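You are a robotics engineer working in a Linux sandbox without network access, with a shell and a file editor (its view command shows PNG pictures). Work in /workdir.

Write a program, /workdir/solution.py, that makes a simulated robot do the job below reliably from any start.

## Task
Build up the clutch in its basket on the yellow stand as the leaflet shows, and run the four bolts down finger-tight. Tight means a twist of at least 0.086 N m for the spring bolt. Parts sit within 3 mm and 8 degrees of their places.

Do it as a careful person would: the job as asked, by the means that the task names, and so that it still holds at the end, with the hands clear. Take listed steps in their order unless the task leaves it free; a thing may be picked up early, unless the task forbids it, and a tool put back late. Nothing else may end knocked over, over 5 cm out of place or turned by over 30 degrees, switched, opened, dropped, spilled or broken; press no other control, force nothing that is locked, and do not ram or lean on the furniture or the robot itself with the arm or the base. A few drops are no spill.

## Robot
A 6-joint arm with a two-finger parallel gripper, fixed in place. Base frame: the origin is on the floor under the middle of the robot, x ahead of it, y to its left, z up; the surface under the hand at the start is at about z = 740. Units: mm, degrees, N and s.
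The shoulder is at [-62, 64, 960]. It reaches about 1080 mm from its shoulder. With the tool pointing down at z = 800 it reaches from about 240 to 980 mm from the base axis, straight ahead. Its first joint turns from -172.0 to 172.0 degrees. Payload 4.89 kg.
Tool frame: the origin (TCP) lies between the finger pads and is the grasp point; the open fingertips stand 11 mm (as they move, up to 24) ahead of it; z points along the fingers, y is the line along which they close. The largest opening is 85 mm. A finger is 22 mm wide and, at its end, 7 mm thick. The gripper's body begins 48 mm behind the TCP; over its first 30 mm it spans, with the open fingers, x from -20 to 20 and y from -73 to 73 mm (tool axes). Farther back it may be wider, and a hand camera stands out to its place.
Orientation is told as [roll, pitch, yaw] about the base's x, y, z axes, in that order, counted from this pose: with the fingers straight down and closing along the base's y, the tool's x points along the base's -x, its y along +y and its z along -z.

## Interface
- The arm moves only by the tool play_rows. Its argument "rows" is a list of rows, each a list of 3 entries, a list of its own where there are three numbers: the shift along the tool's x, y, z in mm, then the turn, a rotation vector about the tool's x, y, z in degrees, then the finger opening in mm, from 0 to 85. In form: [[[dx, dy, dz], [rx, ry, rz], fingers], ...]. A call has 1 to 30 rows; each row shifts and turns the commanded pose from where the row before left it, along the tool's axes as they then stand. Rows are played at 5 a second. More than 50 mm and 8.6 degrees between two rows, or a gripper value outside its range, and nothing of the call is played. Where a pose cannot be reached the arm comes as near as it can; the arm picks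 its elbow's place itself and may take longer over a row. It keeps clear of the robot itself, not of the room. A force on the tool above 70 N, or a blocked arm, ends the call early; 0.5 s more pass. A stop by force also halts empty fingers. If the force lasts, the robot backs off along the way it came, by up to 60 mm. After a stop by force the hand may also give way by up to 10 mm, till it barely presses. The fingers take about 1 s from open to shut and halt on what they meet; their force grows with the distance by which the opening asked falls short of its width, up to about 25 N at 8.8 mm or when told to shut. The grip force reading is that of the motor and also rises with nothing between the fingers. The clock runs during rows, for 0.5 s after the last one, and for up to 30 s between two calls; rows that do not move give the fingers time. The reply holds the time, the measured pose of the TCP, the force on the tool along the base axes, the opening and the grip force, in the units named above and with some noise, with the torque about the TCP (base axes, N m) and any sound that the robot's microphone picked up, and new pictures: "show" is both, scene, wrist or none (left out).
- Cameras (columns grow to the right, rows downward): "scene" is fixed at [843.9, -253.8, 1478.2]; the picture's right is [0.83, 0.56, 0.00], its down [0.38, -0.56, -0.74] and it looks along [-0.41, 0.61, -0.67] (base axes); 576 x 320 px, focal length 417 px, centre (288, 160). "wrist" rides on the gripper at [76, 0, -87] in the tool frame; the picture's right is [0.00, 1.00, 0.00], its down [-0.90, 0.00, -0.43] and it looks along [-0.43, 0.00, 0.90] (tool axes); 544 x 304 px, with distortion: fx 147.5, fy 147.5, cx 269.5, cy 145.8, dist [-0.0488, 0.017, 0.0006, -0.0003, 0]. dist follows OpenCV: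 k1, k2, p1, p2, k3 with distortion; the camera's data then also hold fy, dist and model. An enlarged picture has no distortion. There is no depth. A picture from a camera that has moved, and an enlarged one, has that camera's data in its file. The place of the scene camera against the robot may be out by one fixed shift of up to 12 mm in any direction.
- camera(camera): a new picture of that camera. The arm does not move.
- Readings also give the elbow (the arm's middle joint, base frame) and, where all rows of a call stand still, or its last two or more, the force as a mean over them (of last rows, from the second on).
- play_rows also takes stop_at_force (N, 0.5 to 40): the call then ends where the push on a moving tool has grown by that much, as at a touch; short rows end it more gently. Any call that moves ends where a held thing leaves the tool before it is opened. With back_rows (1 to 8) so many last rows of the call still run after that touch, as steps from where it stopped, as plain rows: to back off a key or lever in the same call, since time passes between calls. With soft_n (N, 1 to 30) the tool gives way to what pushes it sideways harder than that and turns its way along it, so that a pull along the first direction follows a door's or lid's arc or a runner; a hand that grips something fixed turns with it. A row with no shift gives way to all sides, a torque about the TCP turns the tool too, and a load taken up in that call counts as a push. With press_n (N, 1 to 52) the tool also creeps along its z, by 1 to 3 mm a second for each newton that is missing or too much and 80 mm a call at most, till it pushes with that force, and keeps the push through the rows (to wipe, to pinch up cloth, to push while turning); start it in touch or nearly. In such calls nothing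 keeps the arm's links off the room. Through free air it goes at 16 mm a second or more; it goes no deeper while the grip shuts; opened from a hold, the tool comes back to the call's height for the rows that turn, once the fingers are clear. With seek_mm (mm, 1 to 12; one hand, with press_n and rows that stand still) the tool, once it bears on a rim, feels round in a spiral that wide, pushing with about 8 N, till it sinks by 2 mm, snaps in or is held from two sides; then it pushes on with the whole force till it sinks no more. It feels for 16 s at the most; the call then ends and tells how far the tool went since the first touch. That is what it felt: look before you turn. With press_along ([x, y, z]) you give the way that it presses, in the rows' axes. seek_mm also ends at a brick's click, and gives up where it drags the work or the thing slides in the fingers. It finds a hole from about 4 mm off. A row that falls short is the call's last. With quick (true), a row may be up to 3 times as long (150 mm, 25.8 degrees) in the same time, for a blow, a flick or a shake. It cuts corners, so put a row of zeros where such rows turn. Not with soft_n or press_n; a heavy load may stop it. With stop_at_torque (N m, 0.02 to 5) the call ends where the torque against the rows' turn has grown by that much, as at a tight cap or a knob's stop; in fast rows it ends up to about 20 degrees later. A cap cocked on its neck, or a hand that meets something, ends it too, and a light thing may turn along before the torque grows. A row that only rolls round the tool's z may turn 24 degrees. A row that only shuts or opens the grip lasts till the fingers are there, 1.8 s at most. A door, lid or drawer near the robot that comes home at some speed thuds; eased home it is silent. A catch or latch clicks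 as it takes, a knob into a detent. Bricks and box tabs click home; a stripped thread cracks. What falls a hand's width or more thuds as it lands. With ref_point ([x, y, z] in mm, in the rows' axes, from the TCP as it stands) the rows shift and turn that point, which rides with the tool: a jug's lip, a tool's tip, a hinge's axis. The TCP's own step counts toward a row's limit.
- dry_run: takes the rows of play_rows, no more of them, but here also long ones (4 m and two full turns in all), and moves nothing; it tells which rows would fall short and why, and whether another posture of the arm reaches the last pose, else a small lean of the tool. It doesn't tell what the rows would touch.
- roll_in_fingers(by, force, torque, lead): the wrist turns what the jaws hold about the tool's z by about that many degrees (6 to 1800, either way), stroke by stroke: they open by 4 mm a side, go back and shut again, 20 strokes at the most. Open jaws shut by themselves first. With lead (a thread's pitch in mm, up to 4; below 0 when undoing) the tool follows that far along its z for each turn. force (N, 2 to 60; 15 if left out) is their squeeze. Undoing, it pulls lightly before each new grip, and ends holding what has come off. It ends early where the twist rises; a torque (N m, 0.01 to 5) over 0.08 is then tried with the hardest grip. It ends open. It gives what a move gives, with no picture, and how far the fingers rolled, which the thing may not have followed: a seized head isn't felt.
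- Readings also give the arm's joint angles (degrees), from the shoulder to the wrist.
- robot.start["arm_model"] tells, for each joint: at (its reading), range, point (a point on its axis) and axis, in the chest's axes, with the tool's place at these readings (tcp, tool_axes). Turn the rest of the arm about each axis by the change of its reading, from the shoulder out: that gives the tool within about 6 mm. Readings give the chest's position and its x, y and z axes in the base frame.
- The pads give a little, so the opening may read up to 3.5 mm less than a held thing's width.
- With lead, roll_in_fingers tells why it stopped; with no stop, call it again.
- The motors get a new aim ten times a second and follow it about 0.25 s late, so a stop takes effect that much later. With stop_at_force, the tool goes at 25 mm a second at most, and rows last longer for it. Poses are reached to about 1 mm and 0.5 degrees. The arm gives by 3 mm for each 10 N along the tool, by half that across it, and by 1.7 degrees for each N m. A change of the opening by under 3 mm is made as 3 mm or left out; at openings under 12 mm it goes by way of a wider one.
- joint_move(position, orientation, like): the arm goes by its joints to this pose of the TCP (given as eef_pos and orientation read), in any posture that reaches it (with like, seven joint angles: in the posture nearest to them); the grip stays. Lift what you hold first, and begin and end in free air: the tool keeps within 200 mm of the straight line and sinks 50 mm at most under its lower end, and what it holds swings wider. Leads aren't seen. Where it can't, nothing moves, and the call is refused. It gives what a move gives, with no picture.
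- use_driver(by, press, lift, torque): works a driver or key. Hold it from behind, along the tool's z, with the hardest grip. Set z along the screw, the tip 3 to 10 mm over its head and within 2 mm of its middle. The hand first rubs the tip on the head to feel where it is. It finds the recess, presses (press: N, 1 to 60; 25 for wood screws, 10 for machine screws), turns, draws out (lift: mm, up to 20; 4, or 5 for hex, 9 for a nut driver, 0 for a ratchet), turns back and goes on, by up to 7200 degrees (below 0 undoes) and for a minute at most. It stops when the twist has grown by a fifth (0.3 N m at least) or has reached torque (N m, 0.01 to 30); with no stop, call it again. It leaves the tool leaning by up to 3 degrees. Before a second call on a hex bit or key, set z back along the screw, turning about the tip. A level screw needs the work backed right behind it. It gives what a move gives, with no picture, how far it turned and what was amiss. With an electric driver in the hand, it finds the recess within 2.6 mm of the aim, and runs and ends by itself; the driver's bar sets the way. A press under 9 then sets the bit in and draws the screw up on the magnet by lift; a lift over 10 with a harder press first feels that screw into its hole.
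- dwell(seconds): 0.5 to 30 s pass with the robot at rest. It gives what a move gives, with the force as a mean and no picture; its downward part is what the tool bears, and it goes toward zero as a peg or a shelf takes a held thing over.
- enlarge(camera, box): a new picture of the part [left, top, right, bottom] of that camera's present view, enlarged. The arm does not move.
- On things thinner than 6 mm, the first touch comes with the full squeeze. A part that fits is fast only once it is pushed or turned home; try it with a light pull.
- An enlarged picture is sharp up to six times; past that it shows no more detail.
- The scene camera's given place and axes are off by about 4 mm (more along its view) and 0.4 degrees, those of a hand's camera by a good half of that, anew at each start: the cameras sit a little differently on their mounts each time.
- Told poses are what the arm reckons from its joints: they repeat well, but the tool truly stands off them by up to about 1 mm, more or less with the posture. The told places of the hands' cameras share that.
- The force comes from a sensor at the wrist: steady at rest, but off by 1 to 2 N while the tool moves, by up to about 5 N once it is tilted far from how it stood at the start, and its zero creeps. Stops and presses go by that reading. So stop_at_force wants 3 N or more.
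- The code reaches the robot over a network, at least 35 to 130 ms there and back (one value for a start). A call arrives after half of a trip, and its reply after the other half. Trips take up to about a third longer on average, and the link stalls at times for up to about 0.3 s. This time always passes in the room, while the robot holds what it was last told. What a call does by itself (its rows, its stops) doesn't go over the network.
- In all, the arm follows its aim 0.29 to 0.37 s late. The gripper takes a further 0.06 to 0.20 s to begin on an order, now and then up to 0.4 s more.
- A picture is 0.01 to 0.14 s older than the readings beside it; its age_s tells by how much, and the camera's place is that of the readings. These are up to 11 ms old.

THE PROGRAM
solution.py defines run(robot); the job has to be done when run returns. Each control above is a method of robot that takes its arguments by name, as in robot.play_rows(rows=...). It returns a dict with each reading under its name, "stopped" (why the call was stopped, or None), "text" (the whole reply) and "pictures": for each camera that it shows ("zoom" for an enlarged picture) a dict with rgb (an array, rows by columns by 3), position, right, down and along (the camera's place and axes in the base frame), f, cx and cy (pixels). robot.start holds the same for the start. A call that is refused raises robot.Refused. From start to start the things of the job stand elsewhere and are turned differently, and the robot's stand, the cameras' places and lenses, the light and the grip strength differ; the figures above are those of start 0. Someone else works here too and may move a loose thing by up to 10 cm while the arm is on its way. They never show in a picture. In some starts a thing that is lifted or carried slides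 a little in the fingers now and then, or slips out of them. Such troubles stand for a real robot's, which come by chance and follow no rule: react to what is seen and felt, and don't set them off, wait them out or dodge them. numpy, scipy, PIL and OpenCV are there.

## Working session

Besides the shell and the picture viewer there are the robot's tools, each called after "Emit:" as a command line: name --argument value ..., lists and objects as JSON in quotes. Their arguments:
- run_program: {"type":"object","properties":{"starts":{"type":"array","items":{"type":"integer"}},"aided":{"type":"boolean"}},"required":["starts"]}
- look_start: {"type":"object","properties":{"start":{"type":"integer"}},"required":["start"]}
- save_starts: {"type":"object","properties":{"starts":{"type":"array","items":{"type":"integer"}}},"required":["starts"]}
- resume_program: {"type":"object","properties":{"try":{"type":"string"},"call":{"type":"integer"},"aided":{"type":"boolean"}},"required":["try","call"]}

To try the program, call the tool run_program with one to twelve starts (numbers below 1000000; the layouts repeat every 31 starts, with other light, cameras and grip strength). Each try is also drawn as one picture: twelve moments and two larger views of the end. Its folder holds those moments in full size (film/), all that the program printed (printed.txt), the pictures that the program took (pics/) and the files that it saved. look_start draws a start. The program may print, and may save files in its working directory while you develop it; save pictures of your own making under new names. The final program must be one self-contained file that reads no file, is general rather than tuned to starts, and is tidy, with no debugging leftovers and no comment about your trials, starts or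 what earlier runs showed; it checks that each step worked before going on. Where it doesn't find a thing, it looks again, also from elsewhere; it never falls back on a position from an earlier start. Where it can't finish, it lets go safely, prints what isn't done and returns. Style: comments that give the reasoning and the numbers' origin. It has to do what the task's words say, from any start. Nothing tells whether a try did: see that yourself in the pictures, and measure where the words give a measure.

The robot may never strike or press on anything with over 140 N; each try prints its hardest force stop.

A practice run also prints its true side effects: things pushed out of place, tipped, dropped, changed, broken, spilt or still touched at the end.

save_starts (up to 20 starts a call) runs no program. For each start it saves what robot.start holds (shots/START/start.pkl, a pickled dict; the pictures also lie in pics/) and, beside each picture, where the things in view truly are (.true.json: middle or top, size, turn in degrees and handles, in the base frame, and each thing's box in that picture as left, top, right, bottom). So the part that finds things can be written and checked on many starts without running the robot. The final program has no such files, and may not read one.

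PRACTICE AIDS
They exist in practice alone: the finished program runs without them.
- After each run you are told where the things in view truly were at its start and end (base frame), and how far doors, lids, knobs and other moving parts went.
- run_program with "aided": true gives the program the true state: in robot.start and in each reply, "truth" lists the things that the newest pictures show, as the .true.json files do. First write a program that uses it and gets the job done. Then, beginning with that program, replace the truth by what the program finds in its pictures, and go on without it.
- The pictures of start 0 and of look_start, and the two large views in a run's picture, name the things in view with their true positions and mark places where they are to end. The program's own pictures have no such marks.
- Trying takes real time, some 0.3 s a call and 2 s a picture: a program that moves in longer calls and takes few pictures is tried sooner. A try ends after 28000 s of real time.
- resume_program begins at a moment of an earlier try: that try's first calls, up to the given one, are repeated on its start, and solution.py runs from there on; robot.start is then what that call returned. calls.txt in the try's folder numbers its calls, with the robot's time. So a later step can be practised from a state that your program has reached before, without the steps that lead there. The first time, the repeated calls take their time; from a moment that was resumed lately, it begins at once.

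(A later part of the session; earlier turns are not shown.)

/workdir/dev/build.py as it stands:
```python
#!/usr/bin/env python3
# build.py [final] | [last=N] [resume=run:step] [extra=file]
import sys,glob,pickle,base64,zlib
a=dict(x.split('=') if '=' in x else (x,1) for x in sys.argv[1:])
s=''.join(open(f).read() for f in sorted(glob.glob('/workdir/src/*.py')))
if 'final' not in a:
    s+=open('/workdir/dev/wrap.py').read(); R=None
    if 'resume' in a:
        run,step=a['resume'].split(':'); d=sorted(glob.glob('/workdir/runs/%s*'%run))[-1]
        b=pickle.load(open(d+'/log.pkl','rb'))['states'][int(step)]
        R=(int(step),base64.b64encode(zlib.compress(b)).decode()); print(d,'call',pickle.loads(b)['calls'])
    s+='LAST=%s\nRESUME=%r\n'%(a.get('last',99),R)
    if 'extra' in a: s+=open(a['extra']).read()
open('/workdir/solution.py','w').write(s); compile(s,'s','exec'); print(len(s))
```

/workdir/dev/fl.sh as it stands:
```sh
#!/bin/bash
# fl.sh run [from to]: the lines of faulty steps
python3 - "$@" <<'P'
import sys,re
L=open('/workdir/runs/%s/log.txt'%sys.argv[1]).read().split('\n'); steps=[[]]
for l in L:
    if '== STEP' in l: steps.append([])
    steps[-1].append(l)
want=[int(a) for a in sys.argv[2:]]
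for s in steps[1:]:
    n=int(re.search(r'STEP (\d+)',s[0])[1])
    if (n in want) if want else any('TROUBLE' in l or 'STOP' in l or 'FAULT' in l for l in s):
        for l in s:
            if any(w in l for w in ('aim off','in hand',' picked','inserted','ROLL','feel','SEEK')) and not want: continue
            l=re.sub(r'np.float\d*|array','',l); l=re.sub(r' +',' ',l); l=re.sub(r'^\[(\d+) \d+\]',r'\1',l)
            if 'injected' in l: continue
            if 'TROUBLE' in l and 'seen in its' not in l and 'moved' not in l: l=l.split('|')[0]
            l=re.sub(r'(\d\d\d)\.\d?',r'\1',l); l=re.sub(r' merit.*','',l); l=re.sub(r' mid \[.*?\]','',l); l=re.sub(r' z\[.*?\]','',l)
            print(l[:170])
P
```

Emit:
run_program --starts '[115,100,101,102,103,104,105,109,110,111]' --aided true

```text
start 115: the program ran to its end; ended at 1955 s after 662 calls; force stops 0; side effects: none; picture: runs/035_start115/film.png
truly, at the start (base frame, mm): clutch basket middle [418.0, 483.0, 766.0], turned -4.0 degrees; thrust washer middle [164.0, 441.0, 758.0], turned -1.0 degrees; clutch hub middle [314.0, 294.0, 772.0], turned -113.0 degrees; friction plate middle [89.0, 367.0, 758.0], turned -1.0 degrees; steel plate middle [757.0, 365.0, 758.0], turned 0.0 degrees; friction plate middle [90.0, 517.0, 758.0], turned -1.0 degrees; steel plate middle [757.0, 515.0, 758.0], turned 0.0 degrees; friction plate middle [240.0, 515.0, 758.0], turned -1.0 degrees; pressure plate middle [607.0, 515.0, 760.0], turned 0.0 degrees; lifter pin middle [858.0, 354.0, 748.0], turned 110.0 degrees; clutch spring middle [681.0, 492.0, 761.0], turned 98.0 degrees; clutch spring middle [539.0, 291.0, 761.0], turned 79.0 degrees; clutch spring middle [428.0, 282.0, 752.0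], turned 10.0 degrees; clutch spring middle [689.0, 266.0, 748.0], turned -167.0 degrees; spring bolt middle [661.0, 392.0, 759.0], turned -98.0 degrees; spring bolt middle [607.0, 413.0, 764.0], turned 0.0 degrees
truly, at the end (base frame, mm): clutch basket middle [418.0, 483.0, 766.0], turned -4.0 degrees; friction plate middle [417.0, 482.0, 783.0], turned -3.0 degrees; pressure plate middle [417.0, 482.0, 796.0], turned -3.0 degrees; lifter pin middle [417.0, 483.0, 806.0], turned 148.0 degrees; clutch spring middle [400.0, 502.0, 805.0], turned -138.0 degrees; clutch spring middle [434.0, 463.0, 805.0], turned 15.0 degrees; clutch spring middle [436.0, 500.0, 805.0], turned 39.0 degrees; clutch spring middle [398.0, 465.0, 805.0], turned 132.0 degrees; spring bolt middle [398.0, 465.0, 816.0], turned -9.0 degrees; spring bolt middle [437.0, 499.0, 816.0], turned 13.0 degrees; spring bolt middle [434.0, 463.0, 816.0], turned -64.0 degrees; spring bolt middle [400.0, 502.0, 816.0], turned -118.0 degrees; leaflet middle [398.0, 777.0, 873.0], turned -15.0 degrees; parts board middle [164.0, 441.0, 750.0], turned -1.0 degrees; parts board middle [682.0, 440.0, 752.0], turned 0.0 degrees
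Trying again: the part slipped out of the fingers.

start 100: the program ran to its end; ended at 2069 s after 700 calls; force stops 0; side effects: none; picture: runs/035_start100/film.png
truly, at the start (base frame, mm): clutch basket middle [363.0, 444.0, 766.0], turned -96.0 degrees; thrust washer middle [106.0, 426.0, 758.0], turned -4.0 degrees; clutch hub middle [177.0, 297.0, 772.0], turned -155.0 degrees; friction plate middle [27.0, 355.0, 758.0], turned -4.0 degrees; steel plate middle [707.0, 365.0, 758.0], turned 0.0 degrees; friction plate middle [36.0, 505.0, 758.0], turned -4.0 degrees; steel plate middle [707.0, 515.0, 758.0], turned 0.0 degrees; friction plate middle [186.0, 496.0, 758.0], turned -4.0 degrees; pressure plate middle [587.0, 500.0, 760.0], turned 86.0 degrees; lifter pin middle [781.0, 385.0, 760.0], turned -166.0 degrees; clutch spring middle [794.0, 724.0, 752.0], turned -112.0 degrees; clutch spring middle [463.0, 481.0, 748.0], turned 100.0 degrees; clutch spring middle [522.0, 280.0, 752.0], turned 154.0 degrees; clutch spring middle [616.0, 331.0, 761.0], turned 81.0 degrees; spring bolt middle [604.0, 378.0, 759.0], turned -148.0 degrees; spring bolt middle [808.0, 364.0, 750.0], turned -2.0 degrees
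truly, at the end (base frame, mm): clutch basket middle [363.0, 444.0, 766.0], turned -96.0 degrees; friction plate middle [363.0, 443.0, 783.0], turned -6.0 degrees; pressure plate middle [363.0, 443.0, 796.0], turned 175.0 degrees; lifter pin middle [363.0, 443.0, 806.0], turned -102.0 degrees; clutch spring middle [380.0, 423.0, 805.0], turned 175.0 degrees; clutch spring middle [344.0, 426.0, 805.0], turned -130.0 degrees; clutch spring middle [347.0, 463.0, 805.0], turned -96.0 degrees; clutch spring middle [383.0, 459.0, 805.0], turned 104.0 degrees; spring bolt middle [384.0, 459.0, 816.0], turned -165.0 degrees; spring bolt middle [343.0, 427.0, 816.0], turned -13.0 degrees; spring bolt middle [380.0, 423.0, 816.0], turned -76.0 degrees; spring bolt middle [347.0, 463.0, 816.0], turned -16.0 degrees; leaflet middle [370.0, 780.0, 873.0], turned -7.0 degrees; parts board middle [106.0, 426.0, 750.0], turned -4.0 degrees; parts board middle [632.0, 440.0, 752.0], turned 0.0 degrees
Trying again: the spring has moved.
Trying again: the spring does not go on.

start 101: the program ran to its end; ended at 1845 s after 600 calls; force stops 0; side effects: none; picture: runs/035_start101/film.png
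truly, at the start (base frame, mm): clutch basket middle [46.0, 633.0, 766.0], turned 46.0 degrees; thrust washer middle [-123.0, 417.0, 758.0], turned 37.0 degrees; clutch hub middle [21.0, 409.0, 772.0], turned -43.0 degrees; friction plate middle [-138.0, 312.0, 758.0], turned 37.0 degrees; steel plate middle [356.0, 789.0, 758.0], turned 35.0 degrees; friction plate middle [-228.0, 432.0, 758.0], turned 37.0 degrees; steel plate middle [269.0, 911.0, 758.0], turned 35.0 degrees; friction plate middle [-108.0, 522.0, 758.0], turned 37.0 degrees; pressure plate middle [171.0, 832.0, 760.0], turned 38.0 degrees; lifter pin middle [254.0, 693.0, 756.0], turned -56.0 degrees; clutch spring middle [429.0, 850.0, 748.0], turned -56.0 degrees; clutch spring middle [150.0, 564.0, 752.0], turned 80.0 degrees; clutch spring middle [133.0, 522.0, 752.0], turned 107.0 degrees; clutch spring middle [329.0, 696.0, 761.0], turned 68.0 degrees; spring bolt middle [259.0, 752.0, 759.0], turned 180.0 degrees; spring bolt middle [321.0, 636.0, 750.0], turned 170.0 degrees
truly, at the end (base frame, mm): clutch basket middle [46.0, 633.0, 766.0], turned 46.0 degrees; friction plate middle [46.0, 633.0, 783.0], turned -43.0 degrees; pressure plate middle [47.0, 633.0, 796.0], turned 47.0 degrees; lifter pin middle [46.0, 633.0, 806.0], turned -133.0 degrees; clutch spring middle [46.0, 659.0, 805.0], turned 47.0 degrees; clutch spring middle [21.0, 633.0, 805.0], turned 22.0 degrees; clutch spring middle [47.0, 607.0, 805.0], turned 91.0 degrees; clutch spring middle [72.0, 634.0, 805.0], turned -15.0 degrees; spring bolt middle [47.0, 607.0, 816.0], turned -84.0 degrees; spring bolt middle [20.0, 633.0, 816.0], turned 53.0 degrees; spring bolt middle [72.0, 634.0, 816.0], turned -13.0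 degrees; spring bolt middle [46.0, 659.0, 816.0], turned -59.0 degrees; leaflet middle [-162.0, 819.0, 873.0], turned 48.0 degrees; parts board middle [251.0, 807.0, 752.0], turned 35.0 degrees; parts board middle [-123.0, 417.0, 750.0], turned 37.0 degrees

start 102: the program ran to its end; ended at 1948 s after 650 calls; force stops 0; side effects: none; picture: runs/035_start102/film.png
truly, at the start (base frame, mm): clutch basket middle [425.0, 386.0, 766.0], turned -1.0 degrees; thrust washer middle [163.0, 320.0, 758.0], turned 2.0 degrees; clutch hub middle [268.0, 206.0, 772.0], turned 120.0 degrees; friction plate middle [91.0, 243.0, 758.0], turned 2.0 degrees; steel plate middle [767.0, 240.0, 758.0], turned 1.0 degrees; friction plate middle [86.0, 392.0, 758.0], turned 2.0 degrees; steel plate middle [765.0, 390.0, 758.0], turned 1.0 degrees; friction plate middle [236.0, 397.0, 758.0], turned 2.0 degrees; pressure plate middle [615.0, 388.0, 760.0], turned 1.0 degrees; lifter pin middle [627.0, 215.0, 756.0], turned 35.0 degrees; clutch spring middle [856.0, 255.0, 748.0], turned -76.0 degrees; clutch spring middle [472.0, 276.0, 752.0], turned 166.0 degrees; clutch spring middle [392.0, 223.0, 752.0], turned 157.0 degrees; clutch spring middle [859.0, 445.0, 748.0], turned -87.0 degrees; spring bolt middle [642.0, 296.0, 759.0], turned -43.0 degrees; spring bolt middle [804.0, 489.0, 748.0], turned 126.0 degrees
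truly, at the end (base frame, mm): clutch basket middle [425.0, 386.0, 766.0], turned -1.0 degrees; friction plate middle [425.0, 386.0, 783.0], turned 0.0 degrees; pressure plate middle [425.0, 386.0, 796.0], turned 0.0 degrees; lifter pin middle [425.0, 387.0, 806.0], turned -78.0 degrees; clutch spring middle [443.0, 404.0, 805.0], turned 104.0 degrees; clutch spring middle [406.0, 368.0, 805.0], turned -165.0 degrees; clutch spring middle [443.0, 368.0, 805.0], turned -177.0 degrees; clutch spring middle [407.0, 404.0, 805.0], turned -46.0 degrees; spring bolt middle [443.0, 404.0, 816.0], turned -108.0 degrees; spring bolt middle [407.0, 405.0, 816.0], turned -167.0 degrees; spring bolt middle [443.0, 367.0, 816.0], turned -62.0 degrees; spring bolt middle [406.0, 368.0, 816.0], turned -137.0 degrees; leaflet middle [435.0, 627.0, 873.0], turned -7.0 degrees; parts board middle [691.0, 314.0, 752.0], turned 1.0 degrees; parts board middle [163.0, 320.0, 750.0], turned 2.0 degrees

start 103: the program ran to its end; ended at 1880 s after 640 calls; force stops 0; side effects: none; picture: runs/035_start103/film.png
truly, at the start (base frame, mm): clutch basket middle [356.0, 536.0, 766.0], turned -5.0 degrees; clutch hub middle [242.0, 345.0, 771.0], turned -157.0 degrees; friction plate middle [3.0, 404.0, 758.0], turned 0.0 degrees; steel plate middle [707.0, 415.0, 758.0], turned 0.0 degrees; friction plate middle [3.0, 554.0, 758.0], turned 0.0 degrees; steel plate middle [707.0, 565.0, 758.0], turned 0.0 degrees; friction plate middle [153.0, 555.0, 758.0], turned 0.0 degrees; pressure plate middle [557.0, 565.0, 760.0], turned 0.0 degrees; lifter pin middle [774.0, 491.0, 760.0], turned 161.0 degrees; clutch spring middle [570.0, 318.0, 748.0], turned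 80.0 degrees; clutch spring middle [467.0, 468.0, 752.0], turned 84.0 degrees; clutch spring middle [473.0, 336.0, 752.0], turned -114.0 degrees; clutch spring middle [802.0, 436.0, 748.0], turned -91.0 degrees; spring bolt middle [605.0, 415.0, 764.0], turned 0.0 degrees; spring bolt middle [609.0, 480.0, 759.0], turned -170.0 degrees; spring bolt middle [390.0, 367.0, 750.0], turned 165.0 degrees
truly, at the end (base frame, mm): clutch basket middle [356.0, 535.0, 766.0], turned -5.0 degrees; friction plate middle [355.0, 535.0, 783.0], turned -4.0 degrees; pressure plate middle [355.0, 535.0, 796.0], turned 86.0 degrees; lifter pin middle [355.0, 535.0, 806.0], turned -148.0 degrees; clutch spring middle [339.0, 554.0, 805.0], turned -50.0 degrees; clutch spring middle [336.0, 517.0, 805.0], turned 92.0 degrees; clutch spring middle [372.0, 515.0, 805.0], turned -4.0 degrees; clutch spring middle [375.0, 552.0, 805.0], turned -4.0 degrees; spring bolt middle [375.0, 552.0, 816.0], turned 21.0 degrees; spring bolt middle [336.0, 518.0, 816.0], turned -143.0 degrees; spring bolt middle [372.0, 515.0, 816.0], turned 113.0 degrees; spring bolt middle [339.0, 555.0, 816.0], turned -64.0 degrees; leaflet middle [324.0, 799.0, 873.0], turned -2.0 degrees; parts board middle [78.0, 480.0, 750.0], turned 0.0 degrees; parts board middle [632.0, 490.0, 752.0], turned 0.0 degrees
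Trying again: no bolt is where one was seen.
Trying again: no bolt is where one was seen.

start 104: the program ran to its end; ended at 1975 s after 655 calls; force stops 0; side effects: none; picture: runs/035_start104/film.png
truly, at the start (base frame, mm): clutch basket middle [415.0, 464.0, 766.0], turned 6.0 degrees; thrust washer middle [150.0, 437.0, 758.0], turned 2.0 degrees; clutch hub middle [233.0, 311.0, 772.0], turned 25.0 degrees; friction plate middle [78.0, 359.0, 758.0], turned 2.0 degrees; steel plate middle [761.0, 375.0, 758.0], turned 1.0 degrees; friction plate middle [72.0, 509.0, 758.0], turned 2.0 degrees; steel plate middle [758.0, 525.0, 758.0], turned 1.0 degrees; friction plate middle [222.0, 515.0, 758.0], turned 2.0 degrees; pressure plate middle [622.0, 516.0, 760.0], turned 89.0 degrees; lifter pin middle [839.0, 420.0, 751.0], turned 26.0 degrees; clutch spring middle [734.0, 277.0, 748.0], turned -154.0 degrees; clutch spring middle [442.0, 612.0, 752.0], turned -13.0 degrees; clutch spring middle [512.0, 514.0, 748.0], turned -176.0 degrees; clutch spring middle [611.0, 283.0, 752.0], turned -60.0 degrees; spring bolt middle [633.0, 365.0, 759.0], turned -29.0 degrees; spring bolt middle [686.0, 366.0, 759.0], turned -63.0 degrees
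truly, at the end (base frame, mm): clutch basket middle [415.0, 464.0, 766.0], turned 6.0 degrees; friction plate middle [415.0, 464.0, 783.0], turned -83.0 degrees; pressure plate middle [415.0, 464.0, 796.0], turned 97.0 degrees; lifter pin middle [415.0, 464.0, 806.0], turned 18.0 degrees; clutch spring middle [431.0, 484.0, 805.0], turned 7.0 degrees; clutch spring middle [399.0, 442.0, 805.0], turned -7.0 degrees; clutch spring middle [396.0, 479.0, 805.0], turned -173.0 degrees; clutch spring middle [436.0, 448.0, 805.0], turned -113.0 degrees; spring bolt middle [399.0, 443.0, 816.0], turned -139.0 degrees; spring bolt middle [431.0, 484.0, 816.0], turned -157.0 degrees; spring bolt middle [395.0, 480.0, 816.0], turned -59.0 degrees; spring bolt middle [436.0, 447.0, 816.0], turned 116.0 degrees; leaflet middle [395.0, 757.0, 873.0], turned -3.0 degrees; parts board middle [684.0, 449.0, 752.0], turned 1.0 degrees; parts board middle [150.0, 437.0, 750.0], turned 2.0 degrees
Trying again: no spring is where one was seen.
Trying again: the bolt does not get tight.

start 105: the program ran to its end; ended at 1876 s after 612 calls; force stops 0; side effects: none; picture: runs/035_start105/film.png
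truly, at the start (base frame, mm): clutch basket middle [57.0, 602.0, 766.0], turned 148.0 degrees; thrust washer middle [-120.0, 398.0, 758.0], turned 45.0 degrees; clutch hub middle [-14.0, 398.0, 772.0], turned 45.0 degrees; friction plate middle [-120.0, 292.0, 758.0], turned 45.0 degrees; steel plate middle [343.0, 810.0, 758.0], turned 48.0 degrees; friction plate middle [-226.0, 398.0, 758.0], turned 45.0 degrees; steel plate middle [232.0, 911.0, 758.0], turned 48.0 degrees; friction plate middle [-120.0, 504.0, 758.0], turned 45.0 degrees; pressure plate middle [151.0, 787.0, 760.0], turned 140.0 degrees; lifter pin middle [329.0, 707.0, 760.0], turned 179.0 degrees; clutch spring middle [401.0, 877.0, 748.0], turned -50.0 degrees; clutch spring middle [196.0, 564.0, 752.0], turned 126.0 degrees; clutch spring middle [270.0, 599.0, 748.0], turned -117.0 degrees; clutch spring middle [401.0, 738.0, 748.0], turned 40.0 degrees; spring bolt middle [274.0, 735.0, 764.0], turned 48.0 degrees; spring bolt middle [206.0, 732.0, 764.0], turned 48.0 degrees
truly, at the end (base frame, mm): clutch basket middle [57.0, 602.0, 766.0], turned 147.0 degrees; friction plate middle [57.0, 602.0, 778.0], turned -32.0 degrees; friction plate middle [57.0, 602.0, 783.0], turned -32.0 degrees; pressure plate middle [56.0, 601.0, 796.0], turned 148.0 degrees; lifter pin middle [56.0, 601.0, 806.0], turned -177.0 degrees; clutch spring middle [63.0, 576.0, 805.0], turned -33.0 degrees; clutch spring middle [32.0, 596.0, 805.0], turned 57.0 degrees; clutch spring middle [51.0, 626.0, 805.0], turned 103.0 degrees; clutch spring middle [82.0, 607.0, 805.0], turned -32.0 degrees; spring bolt middle [63.0, 576.0, 816.0], turned 108.0 degrees; spring bolt middle [82.0, 607.0, 816.0],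 turned -61.0 degrees; spring bolt middle [32.0, 596.0, 816.0], turned 115.0 degrees; spring bolt middle [51.0, 627.0, 816.0], turned 128.0 degrees; parts board middle [237.0, 805.0, 752.0], turned 48.0 degrees; leaflet middle [-185.0, 849.0, 873.0], turned 50.0 degrees; parts board middle [-120.0, 398.0, 750.0], turned 45.0 degrees

start 109: the program ran to its end; ended at 1875 s after 652 calls; force stops 0; side effects: none; picture: runs/035_start109/film.png
truly, at the start (base frame, mm): clutch basket middle [461.0, 562.0, 766.0], turned 3.0 degrees; thrust washer middle [208.0, 490.0, 758.0], turned 0.0 degrees; clutch hub middle [303.0, 352.0, 772.0], turned 115.0 degrees; friction plate middle [133.0, 415.0, 758.0], turned 0.0 degrees; steel plate middle [828.0, 417.0, 758.0], turned 3.0 degrees; friction plate middle [133.0, 565.0, 758.0], turned 0.0 degrees; steel plate middle [821.0, 567.0, 758.0], turned 3.0 degrees; friction plate middle [283.0, 565.0, 758.0], turned 0.0 degrees; pressure plate middle [671.0, 560.0, 760.0], turned 3.0 degrees; lifter pin middle [842.0, 494.0, 760.0], turned 8.0 degrees; clutch spring middle [833.0, 323.0, 748.0], turned -177.0 degrees; clutch spring middle [544.0, 381.0, 752.0], turned -165.0 degrees; clutch spring middle [561.0, 433.0, 752.0], turned 129.0 degrees; clutch spring middle [727.0, 347.0, 761.0], turned 70.0 degrees; spring bolt middle [726.0, 413.0, 764.0], turned 3.0 degrees; spring bolt middle [724.0, 483.0, 759.0], turned 90.0 degrees
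truly, at the end (base frame, mm): clutch basket middle [461.0, 562.0, 766.0], turned 3.0 degrees; friction plate middle [461.0, 563.0, 783.0], turned -87.0 degrees; pressure plate middle [461.0, 562.0, 796.0], turned 3.0 degrees; lifter pin middle [460.0, 562.0, 806.0], turned -21.0 degrees; clutch spring middle [478.0, 582.0, 805.0], turned 139.0 degrees; clutch spring middle [444.0, 542.0, 805.0], turned -162.0 degrees; clutch spring middle [480.0, 546.0, 805.0], turned 97.0 degrees; clutch spring middle [442.0, 580.0, 805.0], turned -15.0 degrees; spring bolt middle [478.0, 582.0, 816.0], turned 80.0 degrees; spring bolt middle [444.0, 543.0, 816.0], turned 115.0 degrees; spring bolt middle [480.0, 545.0, 816.0], turned -52.0 degrees; spring bolt middle [442.0, 580.0, 816.0], turned 111.0 degrees; leaflet middle [482.0, 824.0, 873.0], turned -9.0 degrees; parts board middle [208.0, 490.0, 750.0], turned 0.0 degrees; parts board middle [750.0, 489.0, 752.0], turned 3.0 degrees
Trying again: the spring has moved.

start 110: the program ran to its end; ended at 2097 s after 729 calls; force stops 0; side effects: none; picture: runs/035_start110/film.png
truly, at the start (base frame, mm): clutch basket middle [-16.0, 674.0, 766.0], turned 34.0 degrees; thrust washer middle [-129.0, 423.0, 758.0], turned 45.0 degrees; clutch hub middle [64.0, 455.0, 771.0], turned 51.0 degrees; friction plate middle [-129.0, 317.0, 758.0], turned 45.0 degrees; steel plate middle [348.0, 793.0, 758.0], turned 45.0 degrees; friction plate middle [-235.0, 423.0, 758.0], turned 45.0 degrees; steel plate middle [242.0, 899.0, 758.0], turned 45.0 degrees; friction plate middle [-129.0, 529.0, 758.0], turned 45.0 degrees; pressure plate middle [136.0, 793.0, 760.0], turned 45.0 degrees; lifter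 pin middle [273.0, 701.0, 760.0], turned 133.0 degrees; clutch spring middle [395.0, 701.0, 748.0], turned -127.0 degrees; clutch spring middle [96.0, 565.0, 752.0], turned -165.0 degrees; clutch spring middle [186.0, 589.0, 752.0], turned -152.0 degrees; clutch spring middle [221.0, 762.0, 761.0], turned 153.0 degrees; spring bolt middle [291.0, 736.0, 759.0], turned -99.0 degrees; spring bolt middle [208.0, 721.0, 764.0], turned 45.0 degrees
truly, at the end (base frame, mm): clutch basket middle [-16.0, 674.0, 766.0], turned 34.0 degrees; friction plate middle [-17.0, 674.0, 783.0], turned 34.0 degrees; pressure plate middle [-17.0, 675.0, 796.0], turned 124.0 degrees; lifter pin middle [-17.0, 674.0, 806.0], turned -172.0 degrees; clutch spring middle [8.0, 669.0, 805.0], turned 173.0 degrees; clutch spring middle [-22.0, 648.0, 805.0], turned -100.0 degrees; clutch spring middle [-12.0, 699.0, 805.0], turned -162.0 degrees; clutch spring middle [-42.0, 679.0, 805.0], turned -99.0 degrees; spring bolt middle [-42.0, 679.0, 816.0], turned -92.0 degrees; spring bolt middle [-12.0, 700.0, 816.0], turned 43.0 degrees; spring bolt middle [9.0, 669.0, 816.0], turned -79.0 degrees; spring bolt middle [-22.0, 648.0, 816.0], turned -96.0 degrees; leaflet middle [-195.0, 782.0, 873.0], turned 44.0 degrees; parts board middle [-129.0, 423.0, 750.0], turned 45.0 degrees; parts board middle [241.0, 793.0, 752.0], turned 45.0 degrees
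Trying again: the part slipped out of the fingers.
Trying again: no spring is where one was seen.
Trying again: the spring has moved.
Trying again: the part slipped out of the fingers.

start 111: the program ran to its end; ended at 2058 s after 700 calls; force stops 0; side effects: none; picture: runs/035_start111/film.png
truly, at the start (base frame, mm): clutch basket middle [372.0, 377.0, 766.0], turned -6.0 degrees; clutch hub middle [210.0, 212.0, 772.0], turned -16.0 degrees; friction plate middle [33.0, 265.0, 758.0], turned 0.0 degrees; steel plate middle [739.0, 270.0, 758.0], turned 6.0 degrees; steel plate middle [725.0, 419.0, 758.0], turned 6.0 degrees; friction plate middle [183.0, 415.0, 758.0], turned 0.0 degrees; pressure plate middle [576.0, 405.0, 760.0], turned 6.0 degrees; lifter pin middle [658.0, 257.0, 756.0], turned -64.0 degrees; clutch spring middle [633.0, 308.0, 761.0], turned 6.0 degrees; clutch spring middle [526.0, 210.0, 761.0], turned 107.0 degrees; clutch spring middle [344.0, 211.0, 752.0], turned 141.0 degrees; clutch spring middle [609.0, 257.0, 761.0], turned 151.0 degrees; spring bolt middle [718.0, 190.0, 751.0], turned -71.0 degrees; spring bolt middle [585.0, 303.0, 764.0], turned 6.0 degrees; spring bolt middle [460.0, 258.0, 750.0], turned 110.0 degrees; spring bolt middle [661.0, 222.0, 759.0], turned 42.0 degrees
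truly, at the end (base frame, mm): clutch basket middle [372.0, 377.0, 766.0], turned -6.0 degrees; friction plate middle [372.0, 377.0, 783.0], turned -6.0 degrees; pressure plate middle [372.0, 376.0, 796.0], turned -5.0 degrees; lifter pin middle [372.0, 377.0, 806.0], turned 55.0 degrees; clutch spring middle [352.0, 360.0, 805.0], turned -6.0 degrees; clutch spring middle [389.0, 356.0, 805.0], turned 38.0 degrees; clutch spring middle [357.0, 396.0, 805.0], turned 74.0 degrees; clutch spring middle [392.0, 393.0, 805.0], turned -171.0 degrees; spring bolt middle [393.0, 393.0, 816.0], turned -115.0 degrees; spring bolt middle [389.0, 356.0, 816.0], turned -134.0 degrees; spring bolt middle [352.0, 360.0, 816.0], turned -17.0 degrees; spring bolt middle [356.0, 397.0, 816.0], turned 169.0 degrees; leaflet middle [310.0, 631.0, 873.0], turned -5.0 degrees; parts board middle [108.0, 340.0, 750.0], turned 0.0 degrees; parts board middle [658.0, 337.0, 752.0], turned 6.0 degrees
Trying again: the part slipped out of the fingers.
Trying again: the bolt has swung in the fingers.
Trying again: the bolt has moved.
```

```bash
cd /workdir && ls runs | tail -20 && dev/fl.sh 035_start104 15 16 17 18 | tail -80
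```

```text
033_start28
033_start29
033_start60
033_start65
034_start51
034_start53
034_start54
034_start56
034_start61
034_start91
035_start100
035_start101
035_start102
035_start103
035_start104
035_start105
035_start109
035_start110
035_start111
035_start115
389 == STEP 15 fit a bolt and run it down cpu 46
395 locate bolt [683 363] -> [692 375 763] y-4.5 t109 0.81 TRUE [686, 366, 759] y-63.0 t109
395 grip yaw 56 lean 40 w6.0 seat False
403 picked w5.6
406 feel True went 2.7 of 9.0 [0.4 0.6 0.7]
408 set down [596 487 757] lean -5
414 locate bolt [596 488] -> [586 491 751] y27.2 t62.2 0.90 TRUE [597, 487, 757] y96.0 t63
414 grip yaw -28 lean -60 w13.0 seat True
420 picked w13.6
422 in hand moved [-0.18 0.08 0.57] [ -0.9 -0.4 -24. ] share 0.92 at [431 483 851] TRUE [432, 484, 850] y-165 t0
422 aim off [-0.53 -0.15 -0. ] share 0.75
425 feel True went 13.4 of 17.9 [0.4 0.9 1.2]
425 inserted left 0.5
431 confirmed bolt [431 483 809 ] y140 t0.2 0.95 off [-0.2 0.6 -0.2] TRUE [432, 484, 822] y171 t0
436 ROLL None | [431, 483, 848] [-0.1, 0.9, 0.3] [-0.12, -0.04, 0.02] 18.9 | mean force: [0.04, 1.27, 0.26] / fingers rolled: 1060 / strokes: 7
437 ROLL None | [431, 483, 847] [-0.2, 1.0, 0.5] [-0.12, -0.03, -0.01] 18.9 | mean force: [-0.35, 1.04, 0.45] / fingers rolled: 900 / strokes: 6
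438 ROLL the twist at the wrist rose to the torque asked for | [431, 483, 846] [-0.2, 0.8, -0.2] [-0.09, -0.04, -0.01] 18.9 | mean force: [-0.17, 0.82, -0.35] / fingers r
443 confirmed bolt [431 483 803] y173 t0.6 0.94 off [ 0.4 0.2 -0.1] TRUE [432, 484, 816] y-157 t0
443 == STEP 16 fit a bolt and run it down cpu 53
449 locate bolt [637 368] -> [622 357 763] y30.9 t109 0.87 TRUE [633, 365, 759] y-29.0 t109
449 grip yaw 31 lean -0 w18.8 seat False
456 picked w18.9
459 feel True went 3.1 of 9.0 [-1.5 0.3 1.2]
461 set down [237 420 757] lean 42
467 locate bolt [237 420] -> [231 409 751] y-1.0 t62.0 0.89 TRUE [237, 420, 757] y-67.0 t63
467 grip yaw 57 lean -60 w13.0 seat True
473 picked w13.6
475 in hand moved [-1.5 -0.04 -0.3 ] [ -1. -0.4 -33.1] share 0.92 at [398 443 851] TRUE [399, 444, 852] y-96.0 t1
475 aim off [ 0.25 -0.31 -0. ] share 0.85
477 feel True went 12.9 of 16.8 [-0.5 1.3 -0.6]
477 inserted left -0.2
483 confirmed bolt [398 442 808] y-39.0 t0.4 0.94 off [-0.5 0.3 -0.4] TRUE [399, 443, 822] y-129 t0
487 ROLL None | [398, 443, 851] [-0.2, 1.2, -0.3] [-0.15, -0.03, 0.01] 18.9 | mean force: [-0.34, 1.21, -0.24] / fingers rolled: 1060 / strokes: 7
488 ROLL None | [399, 443, 850] [-0.5, 1.0, -0.4] [-0.13, -0.09, -0.01] 18.9 | mean force: [-0.63, 1.15, -0.37] / fingers rolled: 900 / strokes: 6
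489 ROLL the twist at the wrist rose to the torque asked for | [399, 443, 849] [-0.5, 0.9, 0.1] [-0.12, -0.1, 0.0] 18.9 | mean force: [-0.47, 1.03, -0.02] / fingers rolle
494 confirmed bolt [399 442 802] y-48.8 t0.6 0.94 off [ 0.3 0. -0.4] TRUE [399, 443, 816] y-139 t0
494 == STEP 17 fit a bolt and run it down cpu 61
500 locate bolt [527 326] -> [544 321 755] y23.1 t109 0.82 TRUE [399, 443, 816] y-139 t0
500 grip yaw -3 lean 10 w13.0 seat False
508 picked w12.0
511 feel True went 2.8 of 9.0 [1. 0.5 1.1]
513 set down [596 486 757] lean -34
519 locate bolt [596 486] -> [585 490 751] y7.2 t61.9 0.92 TRUE [432, 484, 816] y-157 t0
519 grip yaw -35 lean -50 w13.0 seat True
525 picked w12.0
527 in hand moved [-0.26 0.6 0.37] [-1. -1. 0.4] share 0.98 at [396 479 853] TRUE [432, 484, 816] y-157 t0
527 aim off [ 0.11 0.02 -0. ] share 0.94
531 feel True went 14.7 of 19.8 [-0.1 1. 0.4]
531 inserted left 1.1
537 confirmed bolt [394 479 809] y-129 t0.4 0.96 off [0. 0.2 0.3] TRUE [399, 444, 816] y-140 t0
542 ROLL None | [394, 479, 850] [-0.7, 0.9, -0.4] [-0.12, -0.12, 0.01] 18.9 | mean force: [-0.48, 0.87, -0.6] / fingers rolled: 1030 / strokes: 7
543 ROLL None | [394, 480, 850] [-0.3, 0.9, -0.4] [-0.12, -0.06, 0.01] 18.9 | mean force: [-0.24, 0.74, -0.22] / fingers rolled: 900 / strokes: 6
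544 ROLL the grip shut on nothing | [393, 480, 852] [0.1, 0.3, 0.3] [-0.08, -0.03, -0.01] 0.0 | mean force: [0.33, 0.28, 0.98] / fingers rolled: 226 / strokes: 3 / stoppe
545 ROLL the jaws are shut, and hold nothing | [393, 480, 852] [0.0, 0.2, 0.1] [-0.05, -0.03, -0.01] 0.0 | mean force: [0.09, 0.35, 0.12] / fingers rolled: 0.0 / strokes:
546 ROLL the jaws are shut, and hold nothing | [393, 480, 852] [0.0, 0.6, 0.3] [-0.1, -0.02, 0.0] 0.0 | mean force: [0.05, 0.4, 0.14] / fingers rolled: 0.0 / strokes: 0 /
547 TROUBLE the bolt does not get tight 
554 confirmed bolt [395 479 803] y-84.8 t0.3 0.97 off [ 0.2 0.2 -5.7] TRUE [399, 444, 816] y-140 t0
558 ROLL the twist at the wrist rose to the torque asked for | [394, 479, 846] [-0.3, 0.8, -0.2] [-0.11, -0.04, -0.01] 18.9 | mean force: [-0.41, 0.69, -0.14] / fingers r
563 confirmed bolt [394 479 803] y-88.8 t0.4 0.97 off [ 0. -0. 0.] TRUE [399, 443, 816] y-139 t0
563 == STEP 18 fit a bolt and run it down cpu 68
575 survey bolt(727,251 0.53) lift(839,420 0.81) leaflet
581 locate bolt [727 252] -> [727 235 754] y1.6 t109 0.73 TRUE [432, 484, 816] y-157 t0
581 grip yaw 73 lean -10 w13.0 seat False
588 picked w12.0
591 feel True went 1.6 of 9.0 [0.7 0.5 0.5]
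593 set down [597 487 758] lean 35
599 locate bolt [597 487] -> [588 492 752 ] y8.2 t62.2 0.90 TRUE [432, 484, 816] y-157 t0
599 grip yaw -34 lean -60 w13.0 seat True
606 picked w12.0
608 in hand moved [-0.85 0.38 0.56] [-0.9 -0.7 0.2] share 1.00 at [436 445 851] TRUE [399, 443, 816] y-139 t0
608 aim off [ 0.2 -0.2 -0. ] share 0.92
611 feel True went 12.7 of 17.1 [-0.8 1.1 -0.2]
611 inserted left 0.4
617 confirmed bolt [436 446 808] y50.6 t0.6 0.99 off [ 0.9 -0.2 -0.4] TRUE [400, 443, 816] y-140 t0
621 ROLL None | [434, 446, 850] [0.2, 0.8, -0.5] [-0.12, 0.02, 0.02] 18.9 | mean force: [0.14, 0.79, -0.44] / fingers rolled: 1040 / strokes: 7
622 ROLL None | [434, 446, 848] [-0.2, 0.6, -0.2] [-0.09, -0.04, 0.02] 18.9 | mean force: [-0.08, 0.68, -0.02] / fingers rolled: 900 / strokes: 6
623 ROLL the twist at the wrist rose to the torque asked for | [434, 447, 848] [-0.1, 1.3, -0.2] [-0.18, -0.03, 0.0] 18.9 | mean force: [-0.01, 1.33, -0.1] / fingers roll
628 confirmed bolt [435 446 802] y86.5 t0.3 0.97 off [-0.1 0.1 -0.4] TRUE [399, 443, 816] y-139 t0
```

```bash
cd /workdir && dev/fl.sh 035_start100 11 12 13 14 | tail -80
```

```text
250 == STEP 11 fit a spring cpu 28
256 locate spring [472 477] -> [475 482 748] y0.4 t89.4 0.98 TRUE [463, 481, 748] y100 t90
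256 grip yaw 10 lean -50 w17.6 seat False
263 picked w16.3
266 feel True went 2.7 of 9.0 [ 2.5 -1. 1.9]
268 set down [546 479 761] lean 41
274 locate spring [546 480] -> [546 480 748] y-0.3 t0.2 1.00 TRUE [546, 481, 761] y-165 t180
274 grip yaw 30 lean -0 w17.6 seat True
276 TROUBLE the spring has moved | last best ('[546 480 748] y120 t0.2', (0.0))
290 survey spri(616,330 0.92) spri(524,275 0.78) spri(794,722 0.71) spri(607,476 0.47) bolt(371,354 0.79) bolt(600,380 0.78) bolt(800,366 0.37) bolt(277,390 0.27) lift(78
296 locate spring [616 331] -> [616 330 748] y-0.2 t0.1 1.00 TRUE [616, 331, 761] y81.0 t0
296 grip yaw 15 lean -0 w17.6 seat True
303 picked w17.9
305 in hand moved [-0.29 -0.03 -0.03] [ 0.1 -0. -0.1] share 1.00 at [383 458 848] TRUE [383, 459, 849] y105 t0
305 aim off [-0.22 -0.07 -0. ] share 0.83
307 feel True went 28.3 of 32.5 [ 0.6 -0.2 0.9]
307 inserted left 0.2
313 confirmed spring [383 458 793] y129 t0.2 1.00 off [-0.4 -0.7 0.5] TRUE [383, 459, 805] y104 t0
313 == STEP 12 fit a spring cpu 36
319 locate spring [524 275] -> [522 279 739] y-2.0 t0.4 0.96 TRUE [522, 280, 752] y154 t0
319 grip yaw 15 lean -0 w17.6 seat True
326 picked w16.3
328 in hand moved [-0.89 -0.04 -0.38] [-0.1 0.7 0.1] share 0.96 at [347 461 850] TRUE [347, 461, 852] y-97.0 t1
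328 aim off [ 0.17 0.11 -0. ] share 0.92
331 feel True went 9.0 of 34.1 [0.7 0.2 0.8]
332 SEEK stopped in row 2: it sank and bears again, or is held from two sides; the commanded pose is now the measured one [346, 461, 840] [0.7, -0.1, 0.1] | the tool went
335 in hand moved [-2.35 -0.07 -0.08] [ 0. -0.2 0. ] share 0.79 at [347 463 851] TRUE [348, 462, 853] y-96.0 t9
335 aim off [-0.25 0. -0. ] share 0.94
339 feel True went 10.9 of 34.4 [ 1. -0.5 0.7]
340 SEEK stopped in row 2: it sank and bears again, or is held from two sides; the commanded pose is now the measured one [347, 460, 843] [0.5, -1.0, 1.4] | the tool went
341 TROUBLE the spring does not go on 
346 feel True went 3.3 of 9.0 [ 0.3 0.2 -0.1]
348 set down [191 402 760] lean 0
360 survey spri(192,400 0.92) spri(609,477 0.80) spri(794,709 0.56) bolt(599,378 0.70) bolt(805,363 0.69) bolt(692,267 0.64) bolt(368,348 0.49) lift(782,387 0.80) leaflet
366 locate spring [193 401] -> [191 402 748] y-8.4 t0.3 1.00 TRUE [191, 403, 761] y-165 t0
366 grip yaw 60 lean -0 w17.6 seat True
373 picked w16.8
375 in hand moved [-0.69 0.44 -0.04] [-0.6 -0.1 -0.9] share 0.97 at [347 463 851] TRUE [347, 463, 851] y-96.0 t1
375 aim off [-0.13 -0.21 -0. ] share 0.92
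379 feel True went 8.5 of 34.6 [-0.1 -0.3 1.2]
380 SEEK stopped in row 2: it sank and bears again, or is held from two sides; the commanded pose is now the measured one [346, 463, 830] [0.3, 0.0, 0.5] | the tool went 
380 inserted left -0.1
386 confirmed spring [347 462 793] y-140 t0.1 1.00 off [-0.2 0.1 0.9] TRUE [347, 464, 805] y-97.0 t0
386 == STEP 13 fit a spring cpu 43
392 locate spring [610 478] -> [608 475 748] y0.5 t0.2 1.00 TRUE [608, 476, 761] y-168 t180
392 grip yaw 0 lean -0 w17.6 seat True
399 picked w17.7
401 in hand moved [-0.19 0.06 -0.1 ] [ 0.1 0. -0.1] share 0.87 at [343 425 850] TRUE [343, 426, 851] y-130 t180
401 aim off [0.52 0.09 0. ] share 0.90
404 feel True went 29.7 of 34.3 [1. 0.1 0.3]
404 inserted left 0.6
410 confirmed spring [343 425 793] y-49.6 t0.3 1.00 off [ 0.1 -0.5 0.7] TRUE [343, 426, 805] y-131 t180
410 == STEP 14 fit a spring cpu 46
417 locate spring [795 710] -> [794 723 739] y-5.2 t0.4 1.00 TRUE [794, 724, 752] y-112 t0
417 grip yaw 30 lean 30 w17.6 seat False
425 picked w16.8
428 feel True went 2.6 of 9.0 [1.5 0. 0.8]
430 set down [546 479 760] lean 30
436 locate spring [546 479] -> [545 477 748] y-4.8 t0.4 0.97 TRUE [545, 478, 761] y-75.0 t0
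436 grip yaw 75 lean -0 w17.6 seat True
442 picked w17.7
444 in hand moved [-1.16 0.03 -0.07] [-0.3 -0.2 -0.3] share 1.00 at [381 421 850] TRUE [381, 422, 851] y159 t0
444 aim off [ 0.22 0.56 -0. ] share 0.90
448 feel True went 8.7 of 33.8 [-0.1 0.2 0.4]
449 SEEK stopped in row 2: it sank and bears again, or is held from two sides; the commanded pose is now the measured one [378, 420, 829] [0.9, 1.3, 0.2] | the tool went 
449 inserted left -1.0
455 confirmed spring [379 422 794] y39.9 t0.2 1.00 off [-0.1 -0.2 1.5] TRUE [379, 423, 805] y173 t0
```

```bash
cd /workdir && python3 dev/build.py final && wc -l solution.py && awk 'length>120' solution.py | wc -l && python3 -m pyflakes solution.py; grep -n -i -E "truth|open\(|debug|trial|start [0-9]|TODO" solution.py | head; tail -60 solution.py; cp solution.py dev/final_v2.py; ls runs | sed 's/.*_start//' | sort -n | uniq | tr '\n' ' '
```

```text
107704
2052 solution.py
0

    def run_down(self, bolt):
        """Rolls the bolt by its head, with the fingertips 2 mm over its flange, to 1.5 times the twist asked
        for. The hand turns about the told TCP, so that is what goes on the bolt's axis."""
        arm = self.arm
        spot = carry(bolt, (18.5 + tip_reach(12)) * Z)
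        azimuth = arm.azimuth(spot)
        tool = pose(spot, pointing(azimuth + wrap(yaw_of(bolt) - 90 - azimuth, 60))) @ arm.pads
        arm.opening = 22.0
        self.bench.travel(shifted(tool, 24 * Z))
        arm.move_exactly(shifted(tool, 14 * Z))
        arm.feel(-14 * Z)
        tight = False
        for _ in range(5):      # a call ends after a minute, with two and a half turns done
            reply = arm.read(arm.robot.roll_in_fingers(by=1800, force=15, torque=0.13, lead=1.0))
            arm.aim, arm.opening = arm.T, arm.width
            tight = "rose to the torque" in (reply["stopped"] or "")
            if tight:
                break
        arm.rise(28)
        if not tight:
            raise Trouble("the bolt does not get tight")

    def fit_pin(self):
        seat = shifted(self.plate, 10 * Z)
        if self.fetch(PIN, seat):
            # The fingers pass between the bolts' heads but not their flanges, so the pin drops its last 8 mm.
            self.hand.insert(turns(shifted(seat, 8 * Z), 90), 4, (self.plate, BOSS_EDGES), 32,
                             slack=2.5, beyond=0.0, seek=3)
            self.hand.let_go(4)
        self.confirm(PIN, seat)

    def attempt(self, step):
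        """Tries a step until it has worked; returns the last trouble if it never does."""
        trouble = None
        for tries in range(TRIES):
            try:
                if trouble:
                    print("Trying again: %s." % trouble)
                    self.hand.recover()
                if tries % 3 == 2 and self.bench.boards:
                    self.bench.follow_stand()
                return step()
            except Exception as error:      # also a refused call, or a fit that had nothing to go by
                trouble = error
        return trouble

    def run(self):
        steps = self.steps()
        for i, (_, step) in enumerate(steps):
            trouble = self.attempt(step)
            if trouble:
                print("Stopped: %s. Not done: %s." % (trouble, ", ".join(name for name, _ in steps[i:])))
                self.attempt(self.hand.recover)
                break
        self.attempt(partial(self.arm.rise, 60, 25))


def run(robot):
    Job(robot).run()
0 1 2 3 4 5 6 7 8 9 10 11 12 13 14 15 16 17 18 19 20 21 22 23 24 25 26 27 28 29 30 31 33 37 39 40 42 43 46 48 49 51 53 54 56 60 61 63 65 66 67 69 72 75 76 91 100 101 102 103 104 105 109 110 111 115 
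python3.13: No module named pyflakes
```

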